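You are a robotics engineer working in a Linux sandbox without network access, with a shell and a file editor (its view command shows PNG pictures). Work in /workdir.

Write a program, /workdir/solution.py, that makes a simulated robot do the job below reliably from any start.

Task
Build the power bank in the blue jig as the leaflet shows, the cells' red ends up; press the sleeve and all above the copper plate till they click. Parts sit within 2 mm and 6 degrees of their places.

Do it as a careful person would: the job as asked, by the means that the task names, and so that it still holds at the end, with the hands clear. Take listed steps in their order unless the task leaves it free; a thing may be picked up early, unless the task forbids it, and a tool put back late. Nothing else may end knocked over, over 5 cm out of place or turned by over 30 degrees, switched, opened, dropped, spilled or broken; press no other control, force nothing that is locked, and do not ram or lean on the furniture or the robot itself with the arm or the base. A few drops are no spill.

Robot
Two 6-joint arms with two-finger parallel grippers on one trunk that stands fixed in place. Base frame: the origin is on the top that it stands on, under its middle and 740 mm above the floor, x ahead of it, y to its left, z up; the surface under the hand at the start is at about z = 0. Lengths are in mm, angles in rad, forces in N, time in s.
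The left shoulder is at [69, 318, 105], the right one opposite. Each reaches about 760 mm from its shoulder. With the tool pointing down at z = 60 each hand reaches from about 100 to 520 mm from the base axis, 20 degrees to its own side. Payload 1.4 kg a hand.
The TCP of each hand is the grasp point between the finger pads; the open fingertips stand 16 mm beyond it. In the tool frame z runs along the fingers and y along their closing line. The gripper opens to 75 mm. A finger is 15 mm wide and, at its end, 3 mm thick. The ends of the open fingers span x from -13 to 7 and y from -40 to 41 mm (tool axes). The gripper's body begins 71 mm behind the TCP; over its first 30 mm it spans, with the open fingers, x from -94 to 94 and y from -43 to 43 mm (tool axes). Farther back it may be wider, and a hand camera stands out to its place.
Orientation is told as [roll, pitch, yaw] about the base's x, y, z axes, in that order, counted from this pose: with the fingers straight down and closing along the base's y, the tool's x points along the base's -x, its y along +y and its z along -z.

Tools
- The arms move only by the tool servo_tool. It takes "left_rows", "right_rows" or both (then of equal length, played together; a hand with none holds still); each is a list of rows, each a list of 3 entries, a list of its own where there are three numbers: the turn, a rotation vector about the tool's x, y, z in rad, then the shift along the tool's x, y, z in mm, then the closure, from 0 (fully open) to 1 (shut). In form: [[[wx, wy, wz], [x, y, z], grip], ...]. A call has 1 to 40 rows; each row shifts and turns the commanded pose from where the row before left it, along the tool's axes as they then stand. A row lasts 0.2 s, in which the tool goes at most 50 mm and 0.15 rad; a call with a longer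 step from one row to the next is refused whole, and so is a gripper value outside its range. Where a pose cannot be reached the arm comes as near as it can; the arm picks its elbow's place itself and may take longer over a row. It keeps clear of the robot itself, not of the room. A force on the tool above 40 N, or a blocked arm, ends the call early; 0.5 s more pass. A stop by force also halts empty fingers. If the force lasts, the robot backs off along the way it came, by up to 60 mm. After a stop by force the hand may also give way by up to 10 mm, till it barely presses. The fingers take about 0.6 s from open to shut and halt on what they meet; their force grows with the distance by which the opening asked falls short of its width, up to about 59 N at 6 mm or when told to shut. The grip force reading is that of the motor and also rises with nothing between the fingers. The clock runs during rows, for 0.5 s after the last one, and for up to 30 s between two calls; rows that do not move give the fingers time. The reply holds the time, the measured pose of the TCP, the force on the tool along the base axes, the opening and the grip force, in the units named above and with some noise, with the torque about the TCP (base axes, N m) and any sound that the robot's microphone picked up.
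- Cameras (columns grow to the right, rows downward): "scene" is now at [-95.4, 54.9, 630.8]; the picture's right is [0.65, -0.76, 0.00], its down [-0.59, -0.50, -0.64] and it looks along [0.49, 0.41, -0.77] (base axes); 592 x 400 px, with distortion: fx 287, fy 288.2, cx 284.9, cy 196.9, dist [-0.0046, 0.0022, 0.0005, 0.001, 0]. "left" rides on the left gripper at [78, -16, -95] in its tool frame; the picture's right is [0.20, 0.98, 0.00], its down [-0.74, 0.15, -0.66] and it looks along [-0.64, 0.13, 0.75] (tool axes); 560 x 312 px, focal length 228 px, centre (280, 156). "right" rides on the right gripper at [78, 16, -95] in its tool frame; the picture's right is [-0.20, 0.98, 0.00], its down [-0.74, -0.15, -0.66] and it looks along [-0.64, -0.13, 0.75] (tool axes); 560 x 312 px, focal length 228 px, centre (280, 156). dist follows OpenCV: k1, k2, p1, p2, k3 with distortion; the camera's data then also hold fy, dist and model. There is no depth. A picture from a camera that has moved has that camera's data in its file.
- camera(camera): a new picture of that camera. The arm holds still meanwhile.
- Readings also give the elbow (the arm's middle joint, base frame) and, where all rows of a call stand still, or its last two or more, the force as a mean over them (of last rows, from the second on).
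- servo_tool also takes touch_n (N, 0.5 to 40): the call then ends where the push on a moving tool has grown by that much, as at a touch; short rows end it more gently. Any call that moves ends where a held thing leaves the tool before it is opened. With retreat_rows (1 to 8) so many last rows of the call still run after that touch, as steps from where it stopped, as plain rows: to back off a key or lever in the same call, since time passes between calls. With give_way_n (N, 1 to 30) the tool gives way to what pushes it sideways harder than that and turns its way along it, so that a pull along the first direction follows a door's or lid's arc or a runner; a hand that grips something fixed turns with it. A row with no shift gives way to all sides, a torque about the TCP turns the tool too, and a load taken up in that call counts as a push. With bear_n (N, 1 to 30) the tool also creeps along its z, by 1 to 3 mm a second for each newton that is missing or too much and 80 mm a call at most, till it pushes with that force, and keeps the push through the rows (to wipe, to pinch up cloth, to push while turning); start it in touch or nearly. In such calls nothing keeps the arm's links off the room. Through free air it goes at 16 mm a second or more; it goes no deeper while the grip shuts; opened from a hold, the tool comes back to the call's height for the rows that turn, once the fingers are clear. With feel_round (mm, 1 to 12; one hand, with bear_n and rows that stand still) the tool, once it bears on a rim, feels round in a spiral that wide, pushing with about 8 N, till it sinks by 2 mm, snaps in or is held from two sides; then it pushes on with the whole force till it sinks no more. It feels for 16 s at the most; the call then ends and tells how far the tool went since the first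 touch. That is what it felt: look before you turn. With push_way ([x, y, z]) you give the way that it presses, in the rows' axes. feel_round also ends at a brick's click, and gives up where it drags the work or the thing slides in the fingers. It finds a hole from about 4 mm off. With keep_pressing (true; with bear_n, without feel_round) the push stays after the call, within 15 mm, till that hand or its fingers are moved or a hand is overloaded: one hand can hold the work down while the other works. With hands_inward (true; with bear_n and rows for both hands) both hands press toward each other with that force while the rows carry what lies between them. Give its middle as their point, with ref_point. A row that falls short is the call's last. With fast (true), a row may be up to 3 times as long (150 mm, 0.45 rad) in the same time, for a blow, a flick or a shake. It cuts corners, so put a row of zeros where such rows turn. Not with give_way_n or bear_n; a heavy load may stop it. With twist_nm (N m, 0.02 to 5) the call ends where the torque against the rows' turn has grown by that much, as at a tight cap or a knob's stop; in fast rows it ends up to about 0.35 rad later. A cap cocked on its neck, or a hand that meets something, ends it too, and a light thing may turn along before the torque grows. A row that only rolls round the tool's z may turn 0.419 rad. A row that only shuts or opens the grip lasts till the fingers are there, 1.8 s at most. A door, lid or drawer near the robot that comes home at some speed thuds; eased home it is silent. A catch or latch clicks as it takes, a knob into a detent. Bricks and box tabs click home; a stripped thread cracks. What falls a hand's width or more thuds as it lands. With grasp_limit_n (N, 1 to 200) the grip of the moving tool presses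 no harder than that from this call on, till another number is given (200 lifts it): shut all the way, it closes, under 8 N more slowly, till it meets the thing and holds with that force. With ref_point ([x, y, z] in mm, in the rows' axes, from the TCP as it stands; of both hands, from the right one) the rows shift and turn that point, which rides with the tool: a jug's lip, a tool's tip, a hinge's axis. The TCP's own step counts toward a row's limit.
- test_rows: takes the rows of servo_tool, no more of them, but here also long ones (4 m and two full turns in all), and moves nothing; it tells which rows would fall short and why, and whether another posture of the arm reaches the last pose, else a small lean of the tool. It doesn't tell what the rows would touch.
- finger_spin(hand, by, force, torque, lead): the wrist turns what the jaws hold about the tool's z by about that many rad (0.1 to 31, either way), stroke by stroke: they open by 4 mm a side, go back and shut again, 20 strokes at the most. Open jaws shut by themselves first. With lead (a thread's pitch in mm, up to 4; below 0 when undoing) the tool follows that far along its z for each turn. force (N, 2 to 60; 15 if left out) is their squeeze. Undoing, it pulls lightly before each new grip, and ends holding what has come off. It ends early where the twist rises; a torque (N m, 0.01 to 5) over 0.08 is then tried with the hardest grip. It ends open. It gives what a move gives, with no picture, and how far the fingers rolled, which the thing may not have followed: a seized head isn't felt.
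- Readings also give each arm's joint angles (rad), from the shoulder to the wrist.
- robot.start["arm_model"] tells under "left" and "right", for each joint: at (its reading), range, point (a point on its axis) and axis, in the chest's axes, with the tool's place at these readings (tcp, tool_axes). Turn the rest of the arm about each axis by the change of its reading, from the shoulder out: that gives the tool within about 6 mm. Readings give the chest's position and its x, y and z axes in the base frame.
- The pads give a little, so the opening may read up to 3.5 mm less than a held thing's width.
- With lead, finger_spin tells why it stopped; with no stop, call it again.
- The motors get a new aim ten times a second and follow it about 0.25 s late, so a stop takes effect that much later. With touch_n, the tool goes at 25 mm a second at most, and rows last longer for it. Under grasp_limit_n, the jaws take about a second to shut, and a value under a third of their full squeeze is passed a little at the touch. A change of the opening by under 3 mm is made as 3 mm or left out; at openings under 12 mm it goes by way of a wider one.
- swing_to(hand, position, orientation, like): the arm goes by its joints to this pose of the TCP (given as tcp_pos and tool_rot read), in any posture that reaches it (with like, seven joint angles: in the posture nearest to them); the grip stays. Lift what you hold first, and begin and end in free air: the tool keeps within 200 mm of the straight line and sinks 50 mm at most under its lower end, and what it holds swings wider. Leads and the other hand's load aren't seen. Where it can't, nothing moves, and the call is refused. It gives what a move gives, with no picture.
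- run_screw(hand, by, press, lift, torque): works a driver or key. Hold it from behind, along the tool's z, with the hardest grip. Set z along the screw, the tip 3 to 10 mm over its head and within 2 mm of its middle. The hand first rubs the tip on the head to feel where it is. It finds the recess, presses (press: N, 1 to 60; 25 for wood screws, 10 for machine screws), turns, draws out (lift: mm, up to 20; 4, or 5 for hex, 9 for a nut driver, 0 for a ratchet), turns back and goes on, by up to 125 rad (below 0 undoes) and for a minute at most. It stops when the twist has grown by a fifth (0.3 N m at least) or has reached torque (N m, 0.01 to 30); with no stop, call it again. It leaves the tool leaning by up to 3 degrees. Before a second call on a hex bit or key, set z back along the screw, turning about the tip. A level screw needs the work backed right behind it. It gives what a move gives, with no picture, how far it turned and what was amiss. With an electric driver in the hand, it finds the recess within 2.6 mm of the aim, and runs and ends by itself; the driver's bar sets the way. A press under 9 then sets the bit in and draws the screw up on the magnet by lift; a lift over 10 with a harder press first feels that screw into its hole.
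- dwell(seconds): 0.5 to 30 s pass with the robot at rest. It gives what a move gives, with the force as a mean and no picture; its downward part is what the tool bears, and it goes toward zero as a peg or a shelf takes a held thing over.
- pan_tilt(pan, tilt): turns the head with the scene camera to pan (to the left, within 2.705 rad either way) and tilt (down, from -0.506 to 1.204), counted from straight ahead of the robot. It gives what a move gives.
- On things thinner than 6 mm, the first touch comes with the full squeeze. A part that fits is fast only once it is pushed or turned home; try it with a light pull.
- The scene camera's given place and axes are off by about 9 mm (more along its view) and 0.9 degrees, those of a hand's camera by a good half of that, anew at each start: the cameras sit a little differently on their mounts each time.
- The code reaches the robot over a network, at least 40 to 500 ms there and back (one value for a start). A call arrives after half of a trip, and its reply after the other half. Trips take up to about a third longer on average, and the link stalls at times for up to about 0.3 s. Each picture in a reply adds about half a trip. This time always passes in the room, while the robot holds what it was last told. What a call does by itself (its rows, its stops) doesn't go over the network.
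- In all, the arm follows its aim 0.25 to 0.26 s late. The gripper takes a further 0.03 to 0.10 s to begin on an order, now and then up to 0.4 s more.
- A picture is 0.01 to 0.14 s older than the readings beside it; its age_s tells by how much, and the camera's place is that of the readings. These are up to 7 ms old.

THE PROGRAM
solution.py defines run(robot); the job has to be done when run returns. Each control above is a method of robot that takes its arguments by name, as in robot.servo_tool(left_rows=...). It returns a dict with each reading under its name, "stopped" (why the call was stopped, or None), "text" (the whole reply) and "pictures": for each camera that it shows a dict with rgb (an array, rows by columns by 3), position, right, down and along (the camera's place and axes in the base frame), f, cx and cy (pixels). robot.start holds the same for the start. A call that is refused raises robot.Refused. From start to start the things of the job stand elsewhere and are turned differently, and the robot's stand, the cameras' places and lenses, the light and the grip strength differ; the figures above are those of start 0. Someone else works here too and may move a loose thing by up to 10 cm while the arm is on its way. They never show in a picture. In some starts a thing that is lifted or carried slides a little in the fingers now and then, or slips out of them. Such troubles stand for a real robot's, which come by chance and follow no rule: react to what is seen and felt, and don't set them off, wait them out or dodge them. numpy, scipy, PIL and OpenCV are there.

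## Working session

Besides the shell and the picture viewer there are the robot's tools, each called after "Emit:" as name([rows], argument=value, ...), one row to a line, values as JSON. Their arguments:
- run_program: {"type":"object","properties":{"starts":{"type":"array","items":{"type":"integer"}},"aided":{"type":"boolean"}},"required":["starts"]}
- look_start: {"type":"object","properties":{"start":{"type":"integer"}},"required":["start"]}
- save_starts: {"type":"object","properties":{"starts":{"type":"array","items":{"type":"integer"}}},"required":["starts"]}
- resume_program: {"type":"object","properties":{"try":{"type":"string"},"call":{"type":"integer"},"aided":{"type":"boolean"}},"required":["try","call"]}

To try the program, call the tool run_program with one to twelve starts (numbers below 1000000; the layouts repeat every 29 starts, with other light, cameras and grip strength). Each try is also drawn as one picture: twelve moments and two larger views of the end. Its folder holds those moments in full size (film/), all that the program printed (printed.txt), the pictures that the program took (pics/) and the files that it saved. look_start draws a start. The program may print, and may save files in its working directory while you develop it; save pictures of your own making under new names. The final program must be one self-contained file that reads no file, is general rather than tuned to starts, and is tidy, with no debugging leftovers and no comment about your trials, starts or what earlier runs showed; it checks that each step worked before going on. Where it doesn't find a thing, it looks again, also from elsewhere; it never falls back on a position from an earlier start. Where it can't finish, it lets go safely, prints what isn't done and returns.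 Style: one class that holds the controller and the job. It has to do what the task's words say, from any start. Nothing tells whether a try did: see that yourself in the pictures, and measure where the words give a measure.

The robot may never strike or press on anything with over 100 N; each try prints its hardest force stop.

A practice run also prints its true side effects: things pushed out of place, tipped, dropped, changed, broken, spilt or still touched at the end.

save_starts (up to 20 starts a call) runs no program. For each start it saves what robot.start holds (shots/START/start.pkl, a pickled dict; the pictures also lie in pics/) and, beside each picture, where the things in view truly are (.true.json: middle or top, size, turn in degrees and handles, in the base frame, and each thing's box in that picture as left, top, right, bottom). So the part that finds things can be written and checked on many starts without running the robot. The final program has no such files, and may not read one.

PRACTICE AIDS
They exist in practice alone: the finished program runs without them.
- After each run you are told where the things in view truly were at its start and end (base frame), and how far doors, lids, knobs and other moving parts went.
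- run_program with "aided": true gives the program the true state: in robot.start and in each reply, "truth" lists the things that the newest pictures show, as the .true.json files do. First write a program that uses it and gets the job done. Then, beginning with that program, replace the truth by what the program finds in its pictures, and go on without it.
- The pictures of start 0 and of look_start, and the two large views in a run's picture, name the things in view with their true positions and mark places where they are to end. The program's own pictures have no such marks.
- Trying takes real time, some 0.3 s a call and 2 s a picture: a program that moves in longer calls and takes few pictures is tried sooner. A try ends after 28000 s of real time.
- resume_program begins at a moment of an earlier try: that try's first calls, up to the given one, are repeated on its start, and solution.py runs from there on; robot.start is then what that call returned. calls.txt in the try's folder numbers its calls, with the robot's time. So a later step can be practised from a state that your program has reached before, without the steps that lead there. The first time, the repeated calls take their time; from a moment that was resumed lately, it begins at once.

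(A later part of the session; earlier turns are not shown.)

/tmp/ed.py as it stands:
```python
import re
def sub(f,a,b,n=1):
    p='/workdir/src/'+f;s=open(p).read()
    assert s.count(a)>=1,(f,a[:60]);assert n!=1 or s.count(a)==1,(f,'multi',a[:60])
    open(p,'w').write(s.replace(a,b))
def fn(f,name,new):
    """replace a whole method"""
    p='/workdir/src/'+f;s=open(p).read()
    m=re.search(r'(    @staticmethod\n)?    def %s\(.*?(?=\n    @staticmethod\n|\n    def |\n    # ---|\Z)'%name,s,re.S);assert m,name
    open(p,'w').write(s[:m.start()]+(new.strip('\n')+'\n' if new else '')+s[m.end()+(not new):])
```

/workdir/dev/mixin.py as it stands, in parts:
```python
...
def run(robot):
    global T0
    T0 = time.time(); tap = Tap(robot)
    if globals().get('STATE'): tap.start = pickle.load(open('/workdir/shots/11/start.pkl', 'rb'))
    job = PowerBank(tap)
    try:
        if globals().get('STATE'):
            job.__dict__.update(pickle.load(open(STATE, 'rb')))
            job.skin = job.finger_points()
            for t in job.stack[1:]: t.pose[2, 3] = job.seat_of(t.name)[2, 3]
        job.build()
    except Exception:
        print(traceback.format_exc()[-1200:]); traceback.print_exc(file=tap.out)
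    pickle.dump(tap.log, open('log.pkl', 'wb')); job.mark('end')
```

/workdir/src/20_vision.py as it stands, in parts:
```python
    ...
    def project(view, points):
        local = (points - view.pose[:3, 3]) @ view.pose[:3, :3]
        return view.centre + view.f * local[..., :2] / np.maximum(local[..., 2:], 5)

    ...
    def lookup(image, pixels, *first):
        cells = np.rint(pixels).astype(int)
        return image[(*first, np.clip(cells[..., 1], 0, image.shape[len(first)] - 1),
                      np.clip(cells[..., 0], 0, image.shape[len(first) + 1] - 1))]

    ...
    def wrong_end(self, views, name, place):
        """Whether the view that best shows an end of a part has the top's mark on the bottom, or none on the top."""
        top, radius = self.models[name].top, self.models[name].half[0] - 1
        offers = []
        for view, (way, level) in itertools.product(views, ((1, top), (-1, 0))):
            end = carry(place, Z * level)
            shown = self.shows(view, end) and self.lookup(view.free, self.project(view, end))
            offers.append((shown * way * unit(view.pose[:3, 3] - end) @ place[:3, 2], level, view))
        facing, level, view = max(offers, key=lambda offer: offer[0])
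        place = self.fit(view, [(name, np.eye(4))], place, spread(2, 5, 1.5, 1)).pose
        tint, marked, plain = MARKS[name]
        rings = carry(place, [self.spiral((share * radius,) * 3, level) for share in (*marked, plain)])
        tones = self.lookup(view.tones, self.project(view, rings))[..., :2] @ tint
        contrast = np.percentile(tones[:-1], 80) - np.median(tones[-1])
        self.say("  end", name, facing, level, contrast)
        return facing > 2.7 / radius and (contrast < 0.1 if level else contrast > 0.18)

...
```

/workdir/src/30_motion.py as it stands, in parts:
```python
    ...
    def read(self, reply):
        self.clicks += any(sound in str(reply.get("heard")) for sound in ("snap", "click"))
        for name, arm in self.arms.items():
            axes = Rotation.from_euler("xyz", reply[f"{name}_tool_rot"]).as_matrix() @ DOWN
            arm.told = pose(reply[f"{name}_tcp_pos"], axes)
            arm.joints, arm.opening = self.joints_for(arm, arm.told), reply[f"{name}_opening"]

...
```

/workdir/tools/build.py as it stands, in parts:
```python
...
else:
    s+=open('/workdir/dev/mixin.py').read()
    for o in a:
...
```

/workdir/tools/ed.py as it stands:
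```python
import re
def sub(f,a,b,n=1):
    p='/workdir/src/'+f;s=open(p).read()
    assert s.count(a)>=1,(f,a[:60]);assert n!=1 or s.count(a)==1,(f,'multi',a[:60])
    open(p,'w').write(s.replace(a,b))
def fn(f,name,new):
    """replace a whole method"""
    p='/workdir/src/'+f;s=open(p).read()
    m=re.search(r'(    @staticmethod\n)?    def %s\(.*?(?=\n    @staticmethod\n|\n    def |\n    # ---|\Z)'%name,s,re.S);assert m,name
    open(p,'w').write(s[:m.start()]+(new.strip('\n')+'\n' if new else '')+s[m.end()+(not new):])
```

Emit:
run_program(starts=[91,106,113,93,119,94,95,96,99,101], aided=true)

```text
start 91: the program ran to its end; ended at 436 s after 168 calls; force stops 0; side effects: none; picture: runs/029_start91/film.png
truly, at the start (base frame, mm): bottom cap middle [366.0, 184.0, 5.0], turned -91.0 degrees; spring plate middle [284.0, 25.0, 18.0], turned -90.0 degrees; cell frame middle [423.0, 524.0, 38.0], turned -81.0 degrees; round cell middle [287.0, 575.0, 33.0], turned 54.0 degrees; round cell middle [208.0, 187.0, 33.0], turned 108.0 degrees; round cell middle [490.0, 296.0, 33.0], turned 80.0 degrees; round cell middle [183.0, 296.0, 33.0], turned -56.0 degrees; round cell middle [131.0, 446.0, 33.0], turned -75.0 degrees; round cell middle [111.0, 147.0, 33.0], turned -24.0 degrees; round cell middle [4.0, 146.0, 9.0], turned 132.0 degrees; copper contact plate middle [362.0, 25.0, 21.0], turned -90.0 degrees; outer sleeve middle [450.0, 390.0, 33.0], turned 66.0 degrees; charging board middle [440.0, 25.0, 21.0], turned -90.0 degrees; charge indicator middle [316.0, 275.0, 6.0], turned 163.0 degrees; torch module middle [494.0, 145.0, 6.0], turned 167.0 degrees; button cap middle [151.0, -36.0, 5.0], turned 178.0 degrees
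truly, at the end (base frame, mm): bottom cap middle [260.0, 210.0, 17.0], turned 90.0 degrees; cell frame middle [260.0, 209.0, 54.0], turned -90.0 degrees; round cell middle [208.0, 187.0, 33.0], turned 108.0 degrees; round cell middle [490.0, 296.0, 33.0], turned 80.0 degrees; round cell middle [183.0, 296.0, 33.0], turned -56.0 degrees; copper contact plate middle [362.0, 25.0, 21.0], turned -90.0 degrees; outer sleeve middle [450.0, 390.0, 33.0], turned 66.0 degrees; charging board middle [440.0, 25.0, 21.0], turned -90.0 degrees; charge indicator middle [316.0, 275.0, 6.0], turned 163.0 degrees; button cap middle [151.0, -36.0, 5.0], turned 178.0 degrees; top cap middle [438.0, 194.0, 13.0], turned -91.0 degrees; cell holder middle [260.0, 395.0, 10.0], turned -90.0 degrees
Not done: cell, cell, cell, cell, cell, cell, cell, cell, sleeve, copper plate, board, button, torch, indicator, top cap, port cover
^^^^^^^^^^^^^^^
  File "solution.py", line 2444, in <lambda>
    PowerBank.mount = lambda self, *a: len(self.stack) <= globals().get('UPTO', 99) and _mount(self, *a)
                                                                                        ~~~~~~^^^^^^^^^^
  File "solution.py", line 2375, in mount
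    if self.pick(plan) and self.seat(plan, self.jig.pose @ offset):
       ~~~~~~~~~^^^^^^
  File "solution.py", line 1995, in pick
    plan.origin = self.approach(plan)
                  ~~~~~~~~~~~~~^^^^^^
  File "solution.py", line 1985, in approach
    elif thing.name == "cell" and all(self.wrong_end([view], "cell", place) for view in views):
                                  ~~~^^^^^^^^^^^^^^^^^^^^^^^^^^^^^^^^^^^^^^^^^^^^^^^^^^^^^^^^^
  File "solution.py", line 1985, in <genexpr>
    elif thing.name == "cell" and all(self.wrong_end([view], "cell", place) for view in views):
                                      ~~~~~~~~~~~~~~^^^^^^^^^^^^^^^^^^^^^^^
  File "solution.py", line 830, in wrong_end
    offers.append((shown * way * unit(view.pose[:3, 3] - end) @ place[:3, 2], level, view))
                   ~~~~~~^~~~~
OverflowError: Python integer -1 out of bounds for uint8

start 106: the program ran to its end; ended at 742 s after 359 calls; force stops 0; side effects: none; picture: runs/029_start106/film.png
truly, at the start (base frame, mm): bottom cap middle [357.0, 129.0, 5.0], turned 113.0 degrees; spring plate middle [269.0, -41.0, 18.0], turned -90.0 degrees; cell frame middle [452.0, 223.0, 38.0], turned -81.0 degrees; round cell middle [76.0, 91.0, 33.0], turned 98.0 degrees; round cell middle [194.0, 32.0, 33.0], turned -21.0 degrees; round cell middle [210.0, 464.0, 33.0], turned 8.0 degrees; round cell middle [205.0, 124.0, 33.0], turned 86.0 degrees; round cell middle [468.0, 302.0, 33.0], turned 148.0 degrees; round cell middle [122.0, 12.0, 33.0], turned 49.0 degrees; round cell middle [67.0, 454.0, 9.0], turned -4.0 degrees; round cell middle [380.0, 282.0, 33.0], turned 27.0 degrees; copper contact plate middle [347.0, -41.0, 21.0], turned -90.0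 degrees; outer sleeve middle [438.0, 430.0, 33.0], turned 115.0 degrees; charging board middle [425.0, -40.0, 21.0], turned -90.0 degrees; charge indicator middle [347.0, 36.0, 6.0], turned 114.0 degrees; torch module middle [396.0, -178.0, 6.0], turned 1.0 degrees
truly, at the end (base frame, mm): bottom cap middle [260.0, 110.0, 17.0], turned 90.0 degrees; cell frame middle [259.0, 110.0, 54.0], turned -90.0 degrees; round cell middle [76.0, 91.0, 33.0], turned 98.0 degrees; round cell middle [194.0, 32.0, 33.0], turned -21.0 degrees; round cell middle [205.0, 124.0, 33.0], turned 86.0 degrees; round cell middle [468.0, 302.0, 33.0], turned 148.0 degrees; round cell middle [122.0, 12.0, 33.0], turned 49.0 degrees; round cell middle [380.0, 282.0, 33.0], turned 27.0 degrees; copper contact plate middle [347.0, -41.0, 21.0], turned -90.0 degrees; charging board middle [425.0, -40.0, 21.0], turned -90.0 degrees; torch module middle [396.0, -178.0, 6.0], turned 1.0 degrees; button cap middle [195.0, -142.0, 5.0], turned 102.0 degrees; top cap middle [471.0, 109.0, 13.0], turned -86.0 degrees; port cover middle [425.0, -135.0, 20.0], turned -90.0 degrees; front housing middle [240.0, -305.0, 20.0], turned -90.0 degrees; display module middle [318.0, -344.0, 18.0], turned -90.0 degrees
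Not done: cell, cell, cell, cell, cell, cell, cell, cell, sleeve, copper plate, board, button, torch, indicator, top cap, port cover
^^^^^^^^^^^^^^^
  File "solution.py", line 2444, in <lambda>
    PowerBank.mount = lambda self, *a: len(self.stack) <= globals().get('UPTO', 99) and _mount(self, *a)
                                                                                        ~~~~~~^^^^^^^^^^
  File "solution.py", line 2375, in mount
    if self.pick(plan) and self.seat(plan, self.jig.pose @ offset):
       ~~~~~~~~~^^^^^^
  File "solution.py", line 1995, in pick
    plan.origin = self.approach(plan)
                  ~~~~~~~~~~~~~^^^^^^
  File "solution.py", line 1985, in approach
    elif thing.name == "cell" and all(self.wrong_end([view], "cell", place) for view in views):
                                  ~~~^^^^^^^^^^^^^^^^^^^^^^^^^^^^^^^^^^^^^^^^^^^^^^^^^^^^^^^^^
  File "solution.py", line 1985, in <genexpr>
    elif thing.name == "cell" and all(self.wrong_end([view], "cell", place) for view in views):
                                      ~~~~~~~~~~~~~~^^^^^^^^^^^^^^^^^^^^^^^
  File "solution.py", line 830, in wrong_end
    offers.append((shown * way * unit(view.pose[:3, 3] - end) @ place[:3, 2], level, view))
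                   ~~~~~~^~~~~
OverflowError: Python integer -1 out of bounds for uint8

start 113: the program ran to its end; ended at 223 s after 92 calls; force stops 0; side effects: none; picture: runs/029_start113/film.png
truly, at the start (base frame, mm): bottom cap middle [345.0, -125.0, 5.0], turned 96.0 degrees; spring plate middle [230.0, -288.0, 18.0], turned -90.0 degrees; cell frame middle [370.0, 126.0, 38.0], turned -13.0 degrees; round cell middle [210.0, -134.0, 33.0], turned 81.0 degrees; round cell middle [123.0, -83.0, 33.0], turned 164.0 degrees; round cell middle [404.0, 255.0, 33.0], turned -177.0 degrees; round cell middle [164.0, 64.0, 33.0], turned 45.0 degrees; round cell middle [125.0, 200.0, 33.0], turned 45.0 degrees; round cell middle [367.0, 208.0, 33.0], turned 129.0 degrees; round cell middle [210.0, -79.0, 33.0], turned 162.0 degrees; round cell middle [104.0, -152.0, 33.0], turned 134.0 degrees; copper contact plate middle [308.0, -287.0, 21.0], turned -90.0 degrees; outer sleeve middle [460.0, 75.0, 33.0], turned -90.0 degrees; charging board middle [386.0, -286.0, 21.0], turned -90.0 degrees; charge indicator middle [357.0, -45.0, 6.0], turned 90.0 degrees; button cap middle [166.0, -166.0, 5.0], turned 72.0 degrees
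truly, at the end (base frame, mm): round cell middle [404.0, 255.0, 33.0], turned -177.0 degrees; round cell middle [367.0, 208.0, 33.0], turned 129.0 degrees
Not done: spring plate, cell frame, cell, cell, cell, cell, cell, cell, cell, cell, sleeve, copper plate, board, button, torch, indicator, top cap, port cover
^^^^^^^^^^^^^^^^^^^^^^^^^^^^^^^^^^^^^^^^^^^^^^^^^^^^^^^^^^^
  File "solution.py", line 2353, in <genexpr>
    if not any(self.shift(thing) for thing in crowd + things + self.neighbours(things[0])):
               ~~~~~~~~~~^^^^^^^
  File "solution.py", line 2320, in shift
    if plan and self.pick(plan) and not self.put_down(plan.arm, plan.put.place, plan.put.opening):
                ~~~~~~~~~^^^^^^
  File "solution.py", line 1995, in pick
    plan.origin = self.approach(plan)
                  ~~~~~~~~~~~~~^^^^^^
  File "solution.py", line 1985, in approach
    elif thing.name == "cell" and all(self.wrong_end([view], "cell", place) for view in views):
                                  ~~~^^^^^^^^^^^^^^^^^^^^^^^^^^^^^^^^^^^^^^^^^^^^^^^^^^^^^^^^^
  File "solution.py", line 1985, in <genexpr>
    elif thing.name == "cell" and all(self.wrong_end([view], "cell", place) for view in views):
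                                      ~~~~~~~~~~~~~~^^^^^^^^^^^^^^^^^^^^^^^
  File "solution.py", line 830, in wrong_end
    offers.append((shown * way * unit(view.pose[:3, 3] - end) @ place[:3, 2], level, view))
                   ~~~~~~^~~~~
OverflowError: Python integer -1 out of bounds for uint8

start 93: the program ran to its end; ended at 234 s after 84 calls; force stops 0; side effects: none; picture: runs/029_start93/film.png
truly, at the start (base frame, mm): bottom cap middle [353.0, 195.0, 5.0], turned -77.0 degrees; spring plate middle [184.0, 11.0, 18.0], turned -89.0 degrees; cell frame middle [279.0, 565.0, 38.0], turned -8.0 degrees; round cell middle [198.0, 182.0, 33.0], turned -170.0 degrees; round cell middle [429.0, 444.0, 33.0], turned 137.0 degrees; round cell middle [167.0, 416.0, 33.0], turned 107.0 degrees; round cell middle [101.0, 506.0, 33.0], turned -72.0 degrees; round cell middle [141.0, 181.0, 33.0], turned -84.0 degrees; round cell middle [339.0, 492.0, 33.0], turned -64.0 degrees; round cell middle [331.0, 415.0, 33.0], turned -159.0 degrees; round cell middle [381.0, 463.0, 33.0], turned -54.0 degrees; copper contact plate middle [262.0, 13.0, 21.0], turned -89.0 degrees; outer sleeve middle [415.0, 335.0, 33.0], turned -160.0 degrees; charging board middle [340.0, 14.0, 21.0], turned -89.0 degrees; charge indicator middle [347.0, 198.0, 9.0], turned 19.0 degrees; torch module middle [145.0, 321.0, 6.0], turned -62.0 degrees
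truly, at the end (base frame, mm): bottom cap middle [353.0, 195.0, 5.0], turned -77.0 degrees; round cell middle [429.0, 444.0, 33.0], turned 137.0 degrees; round cell middle [331.0, 415.0, 33.0], turned -159.0 degrees; round cell middle [381.0, 463.0, 33.0], turned -54.0 degrees; outer sleeve middle [415.0, 335.0, 33.0], turned -160.0 degrees; charging board middle [340.0, 14.0, 21.0], turned -89.0 degrees; charge indicator middle [347.0, 198.0, 9.0], turned 19.0 degrees; button cap middle [444.0, 58.0, 5.0], turned -82.0 degrees; top cap middle [451.0, 186.0, 13.0], turned -82.0 degrees
Not done: bottom cap, spring plate, cell frame, cell, cell, cell, cell, cell, cell, cell, cell, sleeve, copper plate, board, button, torch, indicator, top cap, port cover
):
                  ~~~^^^^^^^^^^^^^^^^^^^^^^^^^^^^^^^^^^^^^^^^^^^^^^^^^^^^^^^^^^^^^^^^^^^^^^^^^^^^^^^
  File "solution.py", line 2366, in <genexpr>
    if lowest and any(self.shift(rider) for rider in self.riders(things[0]) + self.riders(self.jig)):
                      ~~~~~~~~~~^^^^^^^
  File "solution.py", line 2320, in shift
    if plan and self.pick(plan) and not self.put_down(plan.arm, plan.put.place, plan.put.opening):
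                ~~~~~~~~~^^^^^^
  File "solution.py", line 1995, in pick
    plan.origin = self.approach(plan)
                  ~~~~~~~~~~~~~^^^^^^
  File "solution.py", line 1968, in approach
    if restless and thing in self.things and not self.stands_so(aside + views, thing):
                                                 ~~~~~~~~~~~~~~^^^^^^^^^^^^^^^^^^^^^^
  File "solution.py", line 1922, in stands_so
    if name in MARKS and self.wrong_end(views, name, best.pose):
                         ~~~~~~~~~~~~~~^^^^^^^^^^^^^^^^^^^^^^^^
  File "solution.py", line 830, in wrong_end
    offers.append((shown * way * unit(view.pose[:3, 3] - end) @ place[:3, 2], level, view))
                   ~~~~~~^~~~~
OverflowError: Python integer -1 out of bounds for uint8

start 119: the program ran to its end; ended at 438 s after 170 calls; force stops 0; side effects: none; picture: runs/029_start119/film.png
truly, at the start (base frame, mm): bottom cap middle [304.0, -60.0, 5.0], turned -90.0 degrees; spring plate middle [191.0, -189.0, 18.0], turned -88.0 degrees; cell frame middle [-9.0, 150.0, 38.0], turned 40.0 degrees; round cell middle [97.0, -4.0, 33.0], turned -177.0 degrees; round cell middle [314.0, 45.0, 33.0], turned -66.0 degrees; round cell middle [106.0, 68.0, 33.0], turned -163.0 degrees; round cell middle [126.0, 154.0, 33.0], turned 96.0 degrees; round cell middle [376.0, 43.0, 33.0], turned -68.0 degrees; round cell middle [144.0, -51.0, 33.0], turned -164.0 degrees; round cell middle [325.0, 253.0, 33.0], turned -21.0 degrees; round cell middle [349.0, 326.0, 33.0], turned 39.0 degrees; copper contact plate middle [269.0, -187.0, 21.0], turned -88.0 degrees; outer sleeve middle [338.0, 142.0, 33.0], turned 134.0 degrees; charging board middle [347.0, -185.0,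 21.0], turned -88.0 degrees; charge indicator middle [75.0, -132.0, 6.0], turned -60.0 degrees; torch module middle [298.0, -346.0, 6.0], turned 93.0 degrees
truly, at the end (base frame, mm): bottom cap middle [210.0, -40.0, 17.0], turned -90.0 degrees; cell frame middle [210.0, -40.0, 54.0], turned 90.0 degrees; round cell middle [314.0, 45.0, 33.0], turned -66.0 degrees; round cell middle [106.0, 68.0, 33.0], turned -163.0 degrees; round cell middle [126.0, 154.0, 33.0], turned 96.0 degrees; round cell middle [349.0, 326.0, 33.0], turned 39.0 degrees; outer sleeve middle [338.0, 142.0, 33.0], turned 134.0 degrees; torch module middle [298.0, -346.0, 6.0], turned 93.0 degrees; top cap middle [418.0, -42.0, 13.0], turned -96.0 degrees; rubber keymat middle [268.0, -418.0, 18.0], turned -90.0 degrees
Not done: cell, cell, cell, cell, cell, cell, cell, cell, sleeve, copper plate, board, button, torch, indicator, top cap, port cover
^^^^^^^^^^^^^^^
  File "solution.py", line 2444, in <lambda>
    PowerBank.mount = lambda self, *a: len(self.stack) <= globals().get('UPTO', 99) and _mount(self, *a)
                                                                                        ~~~~~~^^^^^^^^^^
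  File "solution.py", line 2375, in mount
    if self.pick(plan) and self.seat(plan, self.jig.pose @ offset):
       ~~~~~~~~~^^^^^^
  File "solution.py", line 1995, in pick
    plan.origin = self.approach(plan)
                  ~~~~~~~~~~~~~^^^^^^
  File "solution.py", line 1985, in approach
    elif thing.name == "cell" and all(self.wrong_end([view], "cell", place) for view in views):
                                  ~~~^^^^^^^^^^^^^^^^^^^^^^^^^^^^^^^^^^^^^^^^^^^^^^^^^^^^^^^^^
  File "solution.py", line 1985, in <genexpr>
    elif thing.name == "cell" and all(self.wrong_end([view], "cell", place) for view in views):
                                      ~~~~~~~~~~~~~~^^^^^^^^^^^^^^^^^^^^^^^
  File "solution.py", line 830, in wrong_end
    offers.append((shown * way * unit(view.pose[:3, 3] - end) @ place[:3, 2], level, view))
                   ~~~~~~^~~~~
OverflowError: Python integer -1 out of bounds for uint8

start 94: the program ran to its end; ended at 235 s after 121 calls; force stops 0; side effects: none; picture: runs/029_start94/film.png
truly, at the start (base frame, mm): bottom cap middle [310.0, -100.0, 5.0], turned -75.0 degrees; spring plate middle [190.0, -240.0, 18.0], turned -90.0 degrees; cell frame middle [392.0, 207.0, 38.0], turned -24.0 degrees; round cell middle [118.0, 64.0, 33.0], turned 69.0 degrees; round cell middle [109.0, 175.0, 33.0], turned 174.0 degrees; round cell middle [48.0, 158.0, 33.0], turned -50.0 degrees; round cell middle [125.0, 17.0, 33.0], turned -79.0 degrees; round cell middle [309.0, 129.0, 33.0], turned 132.0 degrees; round cell middle [247.0, 243.0, 33.0], turned -26.0 degrees; round cell middle [299.0, 1.0, 33.0], turned -126.0 degrees; round cell middle [82.0, -150.0, 33.0], turned -158.0 degrees; copper contact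 plate middle [268.0, -240.0, 21.0], turned -90.0 degrees; outer sleeve middle [410.0, 75.0, 33.0], turned -90.0 degrees; charging board middle [346.0, -240.0, 21.0], turned -90.0 degrees; charge indicator middle [128.0, -98.0, 6.0], turned 33.0 degrees; torch module middle [72.0, -49.0, 6.0], turned 98.0 degrees
truly, at the end (base frame, mm): bottom cap middle [210.0, -90.0, 17.0], turned -90.0 degrees; spring plate middle [211.0, -90.0, 17.0], turned -90.0 degrees; cell frame middle [210.0, -89.0, 54.0], turned -90.0 degrees; round cell middle [299.0, 1.0, 33.0], turned -126.0 degrees; round cell middle [82.0, -150.0, 33.0], turned -158.0 degrees; copper contact plate middle [268.0, -240.0, 21.0], turned -90.0 degrees; charging board middle [346.0, -240.0, 21.0], turned -90.0 degrees; charge indicator middle [128.0, -98.0, 6.0], turned 33.0 degrees; button cap middle [435.0, -275.0, 5.0], turned -148.0 degrees; top cap middle [401.0, -53.0, 13.0], turned -97.0 degrees; circuit parts rest middle [268.0, -275.0, 8.0], turned -90.0 degrees
Not done: cell, cell, cell, cell, cell, cell, cell, cell, sleeve, copper plate, board, button, torch, indicator, top cap, port cover
^^^^^^^^^^^^^^^
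  File "solution.py", line 2444, in <lambda>
    PowerBank.mount = lambda self, *a: len(self.stack) <= globals().get('UPTO', 99) and _mount(self, *a)
                                                                                        ~~~~~~^^^^^^^^^^
  File "solution.py", line 2375, in mount
    if self.pick(plan) and self.seat(plan, self.jig.pose @ offset):
       ~~~~~~~~~^^^^^^
  File "solution.py", line 1995, in pick
    plan.origin = self.approach(plan)
                  ~~~~~~~~~~~~~^^^^^^
  File "solution.py", line 1985, in approach
    elif thing.name == "cell" and all(self.wrong_end([view], "cell", place) for view in views):
                                  ~~~^^^^^^^^^^^^^^^^^^^^^^^^^^^^^^^^^^^^^^^^^^^^^^^^^^^^^^^^^
  File "solution.py", line 1985, in <genexpr>
    elif thing.name == "cell" and all(self.wrong_end([view], "cell", place) for view in views):
                                      ~~~~~~~~~~~~~~^^^^^^^^^^^^^^^^^^^^^^^
  File "solution.py", line 830, in wrong_end
    offers.append((shown * way * unit(view.pose[:3, 3] - end) @ place[:3, 2], level, view))
                   ~~~~~~^~~~~
OverflowError: Python integer -1 out of bounds for uint8

start 95: the program ran to its end; ended at 411 s after 178 calls; force stops 0; side effects: none; picture: runs/029_start95/film.png
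truly, at the start (base frame, mm): bottom cap middle [352.0, -11.0, 5.0], turned -106.0 degrees; spring plate middle [296.0, -156.0, 18.0], turned -101.0 degrees; cell frame middle [66.0, 94.0, 38.0], turned 172.0 degrees; round cell middle [401.0, 276.0, 33.0], turned 170.0 degrees; round cell middle [268.0, 92.0, 33.0], turned 122.0 degrees; round cell middle [343.0, 362.0, 33.0], turned -7.0 degrees; round cell middle [379.0, 90.0, 33.0], turned 69.0 degrees; round cell middle [187.0, 195.0, 33.0], turned -112.0 degrees; round cell middle [228.0, 344.0, 33.0], turned -74.0 degrees; round cell middle [191.0, -34.0, 33.0], turned -23.0 degrees; round cell middle [337.0, 98.0, 33.0], turned -149.0 degrees; copper contact plate middle [372.0, -171.0, 21.0], turned -101.0 degrees; outer sleeve middle [465.0, 219.0, 33.0], turned -86.0 degrees; charging board middle [449.0, -185.0, 21.0], turned -101.0 degrees; charge indicator middle [92.0, -49.0, 6.0], turned -144.0 degrees; torch module middle [206.0, -87.0, 6.0], turned 103.0 degrees
truly, at the end (base frame, mm): bottom cap middle [260.0, 10.0, 17.0], turned -90.0 degrees; spring plate middle [260.0, 11.0, 17.0], turned -90.0 degrees; cell frame middle [260.0, 10.0, 54.0], turned 90.0 degrees; round cell middle [379.0, 90.0, 33.0], turned 69.0 degrees; round cell middle [191.0, -34.0, 33.0], turned -23.0 degrees; copper contact plate middle [372.0, -171.0, 21.0], turned -101.0 degrees; charging board middle [449.0, -185.0, 21.0], turned -101.0 degrees; charge indicator middle [92.0, -49.0, 6.0], turned -144.0 degrees; torch module middle [206.0, -87.0, 6.0], turned 103.0 degrees; button cap middle [152.0, -164.0, 7.0], turned 34.0 degrees; top cap middle [450.0, 52.0, 13.0], turned -73.0 degrees; rubber keymat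 middle [318.0, -368.0, 18.0], turned -90.0 degrees; front housing middle [240.0, -405.0, 20.0], turned -90.0 degrees
Not done: cell, cell, cell, cell, cell, cell, cell, cell, sleeve, copper plate, board, button, torch, indicator, top cap, port cover
^^^^^^^^^^^^^^^
  File "solution.py", line 2444, in <lambda>
    PowerBank.mount = lambda self, *a: len(self.stack) <= globals().get('UPTO', 99) and _mount(self, *a)
                                                                                        ~~~~~~^^^^^^^^^^
  File "solution.py", line 2375, in mount
    if self.pick(plan) and self.seat(plan, self.jig.pose @ offset):
       ~~~~~~~~~^^^^^^
  File "solution.py", line 1995, in pick
    plan.origin = self.approach(plan)
                  ~~~~~~~~~~~~~^^^^^^
  File "solution.py", line 1985, in approach
    elif thing.name == "cell" and all(self.wrong_end([view], "cell", place) for view in views):
                                  ~~~^^^^^^^^^^^^^^^^^^^^^^^^^^^^^^^^^^^^^^^^^^^^^^^^^^^^^^^^^
  File "solution.py", line 1985, in <genexpr>
    elif thing.name == "cell" and all(self.wrong_end([view], "cell", place) for view in views):
                                      ~~~~~~~~~~~~~~^^^^^^^^^^^^^^^^^^^^^^^
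  File "solution.py", line 830, in wrong_end
    offers.append((shown * way * unit(view.pose[:3, 3] - end) @ place[:3, 2], level, view))
                   ~~~~~~^~~~~
OverflowError: Python integer -1 out of bounds for uint8

start 96: the program ran to its end; ended at 353 s after 134 calls; force stops 0; side effects: none; picture: runs/029_start96/film.png
truly, at the start (base frame, mm): bottom cap middle [378.0, -57.0, 5.0], turned -105.0 degrees; spring plate middle [251.0, -231.0, 18.0], turned -78.0 degrees; cell frame middle [39.0, 154.0, 38.0], turned 0.0 degrees; round cell middle [149.0, 91.0, 33.0], turned -132.0 degrees; round cell middle [47.0, 86.0, 33.0], turned 32.0 degrees; round cell middle [359.0, 90.0, 33.0], turned -179.0 degrees; round cell middle [103.0, 38.0, 33.0], turned -15.0 degrees; round cell middle [163.0, 32.0, 33.0], turned 166.0 degrees; round cell middle [209.0, -97.0, 33.0], turned 155.0 degrees; round cell middle [391.0, 219.0, 33.0], turned -82.0 degrees; round cell middle [329.0, 211.0, 33.0], turned 62.0 degrees; copper contact plate middle [328.0, -215.0, 21.0], turned -78.0 degrees; outer sleeve middle [442.0, 117.0, 33.0], turned -64.0 degrees; charging board middle [404.0, -199.0, 21.0], turned -78.0 degrees; charge indicator middle [120.0, -92.0, 6.0], turned 36.0 degrees; torch module middle [488.0, -171.0, 6.0], turned 71.0 degrees
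truly, at the end (base frame, mm): bottom cap middle [260.0, -40.0, 17.0], turned -90.0 degrees; spring plate middle [260.0, -41.0, 17.0], turned -90.0 degrees; cell frame middle [260.0, -41.0, 54.0], turned 90.0 degrees; round cell middle [209.0, -97.0, 33.0], turned 155.0 degrees; copper contact plate middle [328.0, -215.0, 21.0], turned -78.0 degrees; charging board middle [404.0, -199.0, 21.0], turned -78.0 degrees; charge indicator middle [120.0, -92.0, 6.0], turned 36.0 degrees; torch module middle [488.0, -171.0, 6.0], turned 71.0 degrees; top cap middle [467.0, -40.0, 13.0], turned -93.0 degrees
Not done: cell, cell, cell, cell, cell, cell, cell, cell, sleeve, copper plate, board, button, torch, indicator, top cap, port cover
^^^^^^^^^^^^^^^
  File "solution.py", line 2444, in <lambda>
    PowerBank.mount = lambda self, *a: len(self.stack) <= globals().get('UPTO', 99) and _mount(self, *a)
                                                                                        ~~~~~~^^^^^^^^^^
  File "solution.py", line 2375, in mount
    if self.pick(plan) and self.seat(plan, self.jig.pose @ offset):
       ~~~~~~~~~^^^^^^
  File "solution.py", line 1995, in pick
    plan.origin = self.approach(plan)
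                  ~~~~~~~~~~~~~^^^^^^
  File "solution.py", line 1985, in approach
    elif thing.name == "cell" and all(self.wrong_end([view], "cell", place) for view in views):
                                  ~~~^^^^^^^^^^^^^^^^^^^^^^^^^^^^^^^^^^^^^^^^^^^^^^^^^^^^^^^^^
  File "solution.py", line 1985, in <genexpr>
    elif thing.name == "cell" and all(self.wrong_end([view], "cell", place) for view in views):
                                      ~~~~~~~~~~~~~~^^^^^^^^^^^^^^^^^^^^^^^
  File "solution.py", line 830, in wrong_end
    offers.append((shown * way * unit(view.pose[:3, 3] - end) @ place[:3, 2], level, view))
                   ~~~~~~^~~~~
OverflowError: Python integer -1 out of bounds for uint8

start 99: the program ran to its end; ended at 187 s after 58 calls; force stops 0; side effects: none; picture: runs/029_start99/film.png
truly, at the start (base frame, mm): bottom cap middle [370.0, -8.0, 5.0], turned -85.0 degrees; spring plate middle [268.0, -155.0, 18.0], turned -84.0 degrees; cell frame middle [370.0, 147.0, 38.0], turned -94.0 degrees; round cell middle [475.0, 315.0, 33.0], turned -52.0 degrees; round cell middle [135.0, 251.0, 33.0], turned 62.0 degrees; round cell middle [348.0, 233.0, 33.0], turned 34.0 degrees; round cell middle [152.0, -36.0, 33.0], turned 91.0 degrees; round cell middle [296.0, 336.0, 33.0], turned -11.0 degrees; round cell middle [127.0, 107.0, 33.0], turned -63.0 degrees; round cell middle [152.0, -76.0, 33.0], turned -70.0 degrees; round cell middle [84.0, 60.0, 33.0], turned -87.0 degrees; copper contact plate middle [345.0, -147.0, 21.0], turned -84.0 degrees; outer sleeve middle [459.0, 140.0, 33.0], turned -103.0 degrees; charging board middle [423.0, -138.0, 21.0], turned -84.0 degrees; charge indicator middle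 [373.0, 22.0, 9.0], turned -148.0 degrees; torch module middle [134.0, -228.0, 6.0], turned 84.0 degrees
truly, at the end (base frame, mm): bottom cap middle [370.0, -8.0, 5.0], turned -85.0 degrees; cell frame middle [370.0, 147.0, 38.0], turned -94.0 degrees; round cell middle [475.0, 315.0, 33.0], turned -52.0 degrees; round cell middle [135.0, 251.0, 33.0], turned 62.0 degrees; round cell middle [348.0, 233.0, 33.0], turned 34.0 degrees; round cell middle [152.0, -36.0, 33.0], turned 91.0 degrees; round cell middle [296.0, 336.0, 33.0], turned -11.0 degrees; round cell middle [127.0, 107.0, 33.0], turned -63.0 degrees; outer sleeve middle [459.0, 140.0, 33.0], turned -103.0 degrees; top cap middle [458.0, 8.0, 13.0], turned -95.0 degrees
Not done: bottom cap, spring plate, cell frame, cell, cell, cell, cell, cell, cell, cell, cell, sleeve, copper plate, board, button, torch, indicator, top cap, port cover
):
                  ~~~^^^^^^^^^^^^^^^^^^^^^^^^^^^^^^^^^^^^^^^^^^^^^^^^^^^^^^^^^^^^^^^^^^^^^^^^^^^^^^^
  File "solution.py", line 2366, in <genexpr>
    if lowest and any(self.shift(rider) for rider in self.riders(things[0]) + self.riders(self.jig)):
                      ~~~~~~~~~~^^^^^^^
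  File "solution.py", line 2320, in shift
    if plan and self.pick(plan) and not self.put_down(plan.arm, plan.put.place, plan.put.opening):
                ~~~~~~~~~^^^^^^
  File "solution.py", line 1995, in pick
    plan.origin = self.approach(plan)
                  ~~~~~~~~~~~~~^^^^^^
  File "solution.py", line 1968, in approach
    if restless and thing in self.things and not self.stands_so(aside + views, thing):
                                                 ~~~~~~~~~~~~~~^^^^^^^^^^^^^^^^^^^^^^
  File "solution.py", line 1922, in stands_so
    if name in MARKS and self.wrong_end(views, name, best.pose):
                         ~~~~~~~~~~~~~~^^^^^^^^^^^^^^^^^^^^^^^^
  File "solution.py", line 830, in wrong_end
    offers.append((shown * way * unit(view.pose[:3, 3] - end) @ place[:3, 2], level, view))
                   ~~~~~~^~~~~
OverflowError: Python integer -1 out of bounds for uint8

start 101: the program ran to its end; ended at 377 s after 149 calls; force stops 0; side effects: none; picture: runs/029_start101/film.png
truly, at the start (base frame, mm): bottom cap middle [343.0, 215.0, 5.0], turned -82.0 degrees; spring plate middle [240.0, 60.0, 18.0], turned -90.0 degrees; cell frame middle [368.0, 420.0, 38.0], turned -89.0 degrees; round cell middle [349.0, 346.0, 33.0], turned -58.0 degrees; round cell middle [464.0, 498.0, 33.0], turned -44.0 degrees; round cell middle [154.0, 217.0, 33.0], turned -169.0 degrees; round cell middle [459.0, 45.0, 33.0], turned 3.0 degrees; round cell middle [171.0, 465.0, 33.0], turned 101.0 degrees; round cell middle [356.0, 524.0, 33.0], turned 152.0 degrees; round cell middle [20.0, 434.0, 33.0], turned -165.0 degrees; round cell middle [59.0, 95.0, 33.0], turned -48.0 degrees; copper contact plate middle [318.0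, 60.0, 21.0], turned -90.0 degrees; outer sleeve middle [441.0, 368.0, 33.0], turned -90.0 degrees; charging board middle [396.0, 60.0, 21.0], turned -90.0 degrees; charge indicator middle [168.0, -9.0, 6.0], turned -37.0 degrees; torch module middle [187.0, 157.0, 6.0], turned -16.0 degrees
truly, at the end (base frame, mm): bottom cap middle [260.0, 210.0, 17.0], turned -90.0 degrees; cell frame middle [259.0, 210.0, 54.0], turned 90.0 degrees; round cell middle [154.0, 217.0, 33.0], turned -169.0 degrees; round cell middle [459.0, 45.0, 33.0], turned 3.0 degrees; round cell middle [59.0, 95.0, 33.0], turned -48.0 degrees; copper contact plate middle [318.0, 60.0, 21.0], turned -90.0 degrees; charging board middle [396.0, 60.0, 21.0], turned -90.0 degrees; charge indicator middle [168.0, -9.0, 6.0], turned -37.0 degrees; torch module middle [187.0, 157.0, 6.0], turned -16.0 degrees; button cap middle [408.0, 140.0, 5.0], turned 48.0 degrees; port cover middle [395.0, -35.0, 20.0], turned -90.0 degrees
Not done: cell, cell, cell, cell, cell, cell, cell, cell, sleeve, copper plate, board, button, torch, indicator, top cap, port cover
^^^^^^^^^^^^^^^
  File "solution.py", line 2444, in <lambda>
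    PowerBank.mount = lambda self, *a: len(self.stack) <= globals().get('UPTO', 99) and _mount(self, *a)
                                                                                        ~~~~~~^^^^^^^^^^
  File "solution.py", line 2375, in mount
    if self.pick(plan) and self.seat(plan, self.jig.pose @ offset):
       ~~~~~~~~~^^^^^^
  File "solution.py", line 1995, in pick
    plan.origin = self.approach(plan)
                  ~~~~~~~~~~~~~^^^^^^
  File "solution.py", line 1985, in approach
    elif thing.name == "cell" and all(self.wrong_end([view], "cell", place) for view in views):
                                  ~~~^^^^^^^^^^^^^^^^^^^^^^^^^^^^^^^^^^^^^^^^^^^^^^^^^^^^^^^^^
  File "solution.py", line 1985, in <genexpr>
    elif thing.name == "cell" and all(self.wrong_end([view], "cell", place) for view in views):
                                      ~~~~~~~~~~~~~~^^^^^^^^^^^^^^^^^^^^^^^
  File "solution.py", line 830, in wrong_end
    offers.append((shown * way * unit(view.pose[:3, 3] - end) @ place[:3, 2], level, view))
                   ~~~~~~^~~~~
OverflowError: Python integer -1 out of bounds for uint8
```

```bash
cd /workdir && python - <<'EOF'
exec(open('tools/ed.py').read())
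sub('20_vision.py','and self.lookup(view.free, self.project(view, end))\n','and self.lookup(view.free, self.project(view, end)) > 0\n')
s=open('dev/mixin.py').read()
s=s.replace("print(traceback.format_exc()[-1200:])","print(traceback.format_exc()[-250:])")
open('dev/mixin.py','w').write(s)
EOF
cat tools/sum.py; python tools/sum.py 029_start{91,106,113,93,119,94,95,96,99,101} | cut -c1-330
```

```text
"""sum.py RUN...: one line per part"""
import sys,glob,re
for a in sys.argv[1:]:
  for d in sorted(glob.glob('/workdir/runs/'+a+'*')):
    try: T=open(d+'/log.txt').read().split('\n')
    except Exception: continue
    out=[];cur=[];ex=0
    for l in T:
        w=l.split()
        if not w: continue
        k=w[0]
        if k=='explore': ex+=1; continue
        if ex and k in('PLAN','SHIFT','=='): cur.append('ex%d'%ex); ex=0
        if k=='PLAN': cur.append('P'+w[2][0])
        elif k=='SHIFT': cur.append('SHIFT(%s%s)'%(w[1][:4],'-none' if w[-1]=='None' else ''))
        elif k in('RIVAL','GONE','BLOCKED','MISSED','LOST','SLID','AGAIN','Traceback','TAMP','BAD','REGRIP','NOWAY','ABANDON'): cur.append(k)
        elif k=='rub': cur.append('r')
        elif k=='press': cur.append('p')
        elif k=='check': cur.append('c%s'%w[1])
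        elif k.startswith('#') and ('thud' in l): cur.append('THUD'+k)
        elif k.startswith('#') and ('snap' in l): cur.append('snap')
        elif k.startswith('#') and ('left the tool' in l): cur.append('SLIP'+k)
        elif k.startswith('#') and re.search('force (stop|on the)|blocked|out of reach',l): cur.append('STOP'+k)
        elif k=='==' and w[3] in('built','surveyed','end'):
            s=' '.join(cur); s=re.sub(r'((?:\b[rp] )+)',lambda m:m.group(1).replace(' ','')+' ',s+' ')
            out.append('%s@%s: %s'%(' '.join(w[4:w.index('cpu')]) or w[3],w[2],s.strip())); cur=[]
            if w[3]=='end': out.append(' '.join(w[-6:]))
    print(d.split('/')[-1],' | '.join(out), ' '.join(cur))
029_start91 surveyed@84: ex26 | bottom cap@112: Pc rrrrr c0.65 | spring plate@138: Pp rrrrr c0.61 | cell frame@164: Pf r c0.75 | end@168: Pl Traceback | cpu 57 wall 525 rss 355 
029_start106 surveyed@59: ex14 | bottom cap@116: Pc rrrr AGAIN r AGAIN r AGAIN r AGAIN r c0.57 | spring plate@330: Pp rrrrr AGAIN rrrrr AGAIN rrrrr AGAIN rrrrr AGAIN rrrrr AGAIN rrrrr AGAIN Pp rrrrr AGAIN rrrrr AGAIN rrrrr AGAIN rrrrr AGAIN rrrrr AGAIN rrrrr AGAIN Pp rrrrr c0.35 | cell frame@355: Pf r c0.71 | end@359: Pl Traceba
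029_start113 surveyed@65: ex16 | bottom cap@88: Pc c0.62 | end@92: SHIFT(cell) Traceback | cpu 54 wall 343 rss 298 
029_start93 surveyed@78: ex23 | end@84: SHIFT(indi) Traceback | cpu 61 wall 350 rss 362 
029_start119 surveyed@95: ex29 | bottom cap@121: Pc rrrr c0.52 | spring plate@143: Pp r c0.54 | cell frame@166: Pf r c0.71 | end@170: Pr Traceback | cpu 74 wall 555 rss 329 
029_start94 surveyed@47: ex8 | bottom cap@69: Pc r c0.59 | spring plate@91: Pp r c0.56 | cell frame@116: Pf r c0.64 | end@121: Pr Traceback | cpu 48 wall 371 rss 248 
029_start95 surveyed@72: ex19 | bottom cap@123: SHIFT(butt) Pc rr c0.64 | spring plate@149: Pp rrrr c0.5 | cell frame@173: Pf c0.74 | end@178: Pr Traceback | cpu 77 wall 518 rss 330 
029_start96 surveyed@53: ex11 | bottom cap@78: Pc r c0.57 | spring plate@104: Pp rrrrr c0.58 | cell frame@129: Pf c0.58 | end@134: Pr Traceback | cpu 50 wall 454 rss 244 
029_start99 surveyed@52: ex10 | end@58: SHIFT(indi) Traceback | cpu 52 wall 288 rss 305 
029_start101 surveyed@74: ex21 | bottom cap@96: Pc r c0.55 | spring plate@122: Pp rrrrr c0.43 | cell frame@145: Pf r c0.71 | end@149: Pl Traceback | cpu 59 wall 497 rss 341 
```

```bash
cd /workdir && sed -n '/PLAN bottom/,/built bottom/p' runs/029_start106/log.txt | grep -v "sight\|guess\|PIC\|MARK\|land" | cut -c1-150 | head -32; echo ....; sed -n '/PLAN spring/,/built spring/p' runs/029_start106/log.txt | grep -v "sight\|guess\|PIC\|MARK\|land" | cut -c1-150 | head -32; cat tools/tr.py | head -20
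```

```text
PLAN bottom cap left 17.69 [358.16 127.97  -0.48] [ 0.  0. -1.] 22
  spot bottom cap 0.59 0.93 [-0.02 -0.02  0.05  0.12 -0.68 -0.  ]
  spot bottom cap 0.59 0.87 [-0.01 -0.02  0.14 -0.25  0.21  0.85]
   #67 l n=1 {'grasp_limit_n': 55} pos [377.9, 137.2, 18.9] F [-1.3, 0.8, 1.4] op 3.6  
  load bottom cap 0.55 506 [ 0.11  0.56  0.03 -0.93 -0.13 -0.44] wide 0.55 506 [-0.03  0.56  0.04 -0.9  -0.12 -0.62]
  stack 0.51 123 [ 0.04  0.05 -0.28 -0.12  0.84 -0.82] 0.52 122 [-0.12 -0.08 -0.   -0.15]
  load bottom cap 0.53 505 [ 0.19  0.51  0.12 -0.92 -0.11 -0.39] wide 0.54 505 [ 0.09  0.5   0.12 -0.89 -0.09 -0.56]
  stack 0.47 289 [-0.08 -0.01  0.01 -0.03  0.18  0.57] 0.47 289 [-0.    0.01  0.02  0.09]
    touch [ 0.12  0.05 -0.83 -2.15]
    rub 8 [-0.13  1.59 -0.83 -2.18]
    rub 8 [-0.13  1.76 -0.62 -2.21]
    rub 6 [ 0.05  1.14 -0.79 -2.34]
    rub 4 [-0.17  1.05 -0.48 -2.53]
  down 0.0 0.97
  load bottom cap 0.52 507 [ 0.32  0.72  0.   -0.77 -0.09 -0.58] wide 0.52 506 [ 0.11  0.67  0.   -0.73 -0.07 -0.89]
  stack 0.54 336 [-0.33 -0.06 -0.12  1.14 -0.32  0.48] 0.54 336 [ 0.01  0.02 -0.01  0.02]
  tug [1.3  2.03 1.41]
  AGAIN bottom cap
  load bottom cap 0.54 508 [ 0.24  0.86  0.14 -0.92 -0.13 -0.39] wide 0.54 508 [ 0.11  0.93  0.14 -0.86 -0.11 -0.61]
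  stack 0.46 291 [-0.15 -0.05 -0.11 -0.2  -0.34  1.43] 0.46 291 [0.01 0.03 0.05 0.27]
    touch [ 0.03  0.37 -0.73 -1.15]
    rub 8 [-0.52  1.9   0.03 -3.29]
  down 0.0 0.21
  load bottom cap 0.51 507 [ 0.25  0.71  0.14 -0.81 -0.08 -0.67] wide 0.51 507 [ 0.06  0.85  0.17 -0.74 -0.07 -0.92]
  stack 0.52 334 [-0.33 -0.05 -0.07  0.97 -0.36  0.52] 0.52 334 [ 0.    0.02 -0.01  0.03]
  tug [1.2  2.05 1.47]
  AGAIN bottom cap
  load bottom cap 0.56 508 [ 0.2   1.02  0.17 -0.92 -0.12 -0.41] wide 0.55 508 [ 0.08  1.07  0.18 -0.86 -0.11 -0.63]
  stack 0.47 288 [-0.06 -0.04 -0.03  0.1   0.34  1.04] 0.47 288 [-0.02  0.08  0.03  0.22]
    touch [-0.06 -0.42 -1.   -0.82]
    rub 8 [ 0.2   1.59  0.29 -2.57]
  down 0.0 0.93
....
PLAN spring plate left 9.41 [269.77 -43.87  16.69] [-0.14  0.   -0.99] 62
  spot spring plate 0.86 1.0 [-0.08 -0.03  0.15 -0.04  0.1   0.79]
  spot spring plate 0.39 1.0 [-0.02 -0.    0.17 -0.13  1.07  1.45]
   #124 l n=1 {'grasp_limit_n': 55} pos [263.0, -47.2, 32.2] F [0.1, 0.6, 1.3] op 44.3  
  load spring plate 0.59 300 [-0.2   0.07  0.21 -0.88  0.07 -1.2 ] wide 0.58 298 [-0.13  0.3   0.19 -0.58  0.   -1.77]
  stack 0.49 475 [ 0.04  0.02 -0.24 -0.24  0.83 -0.03] 0.49 232 [0.06 0.09 0.22 0.05]
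  load spring plate 0.6 300 [-0.25 -0.01  0.12 -0.78  0.07 -1.35] wide 0.6 298 [-0.17  0.22  0.14 -0.47 -0.02 -1.95]
  stack 0.48 622 [-0.08 -0.09 -0.01 -0.09  0.    1.05] 0.46 302 [ 0.03 -0.15  0.1   0.05]
    touch [-0.02 -0.24 -1.39  0.05]
    rub 8 [ 0.2   7.44 -0.18  0.24]
    rub 8 [-0.34 10.98 -0.59  0.43]
    rub 6 [-0.06  6.26  0.02  0.15]
    rub 4 [ 0.11  5.77 -0.45  0.25]
    rub 0 [ 0.09  2.39 -0.77 -0.07]
  down 6.0 7.53
  load spring plate 0.58 300 [-0.29  0.43  0.08 -0.96  0.09 -1.25] wide 0.59 296 [-0.11  0.5   0.04 -0.35 -0.05 -2.65]
  stack 0.46 601 [-0.16 -0.1  -0.19  0.3   0.79  1.15] 0.47 275 [0.24 0.02 0.78 0.05]
  tug [7.6  0.54 7.75]
  AGAIN spring plate
  load spring plate 0.56 301 [-0.29  0.44  0.05 -0.77  0.08 -1.4 ] wide 0.57 298 [-0.05  0.37  0.06 -0.23 -0.05 -2.7 ]
  stack 0.44 589 [-0.12 -0.07 -0.14 -0.88 -0.74  1.29] 0.38 252 [0.4  0.04 0.56 0.05]
    touch [ 0.13 -0.5  -0.4  -0.17]
    rub 8 [ 0.08  8.65 -0.99 -0.01]
    rub 8 [-0.19  9.66  0.27  0.22]
    rub 6 [-0.49  2.97  0.11  0.24]
    rub 4 [-0.13  4.72 -0.36 -0.19]
    rub 0 [ 0.05  1.45 -0.98 -0.5 ]
  down 5.0 7.1
  load spring plate 0.59 302 [-0.28  0.59  0.03 -1.    0.11 -1.19] wide 0.59 300 [-0.15  0.9   0.02 -0.61  0.02 -1.93]
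  stack 0.45 645 [-0.14 -0.1  -0.11  0.29  0.77  1.15] 0.41 294 [0.22 0.04 0.87 0.03]
  tug [6.85 0.72 7.55]
  AGAIN spring plate
"""tr.py RUN a b name...: truth of things along calls (only when changed)"""
import pickle,sys,glob,re
d=glob.glob('/workdir/runs/'+sys.argv[1]+'*')[0];L=pickle.load(open(d+'/log.pkl','rb'));a,b=int(sys.argv[2]),int(sys.argv[3]);last=None
m=re.search(r'CALL0=(\d+)',open(d+'/log.txt').read()[:200]);c0=int(m.group(1)) if m else 0
for i,(n,kw,r) in enumerate(L):
    if not a<=i+c0<=b: continue
    s=' | '.join('%s %s z%s t%s y%s'%(t['name'].split()[-1],[int(x) for x in t['centre'][:2]],[int(x) for x in t['foot_top_z']],t['tilt'],t.get('yaw')) for k in sys.argv[4:] for t in r.get('truth') or [] if k in t['name']).replace(', ',',').replace('.0','')
    if s!=last: print(i+c0,n[:5],len(kw.get('left_rows',kw.get('right_rows',[]))),s,r.get('heard') or '')
    last=s
```

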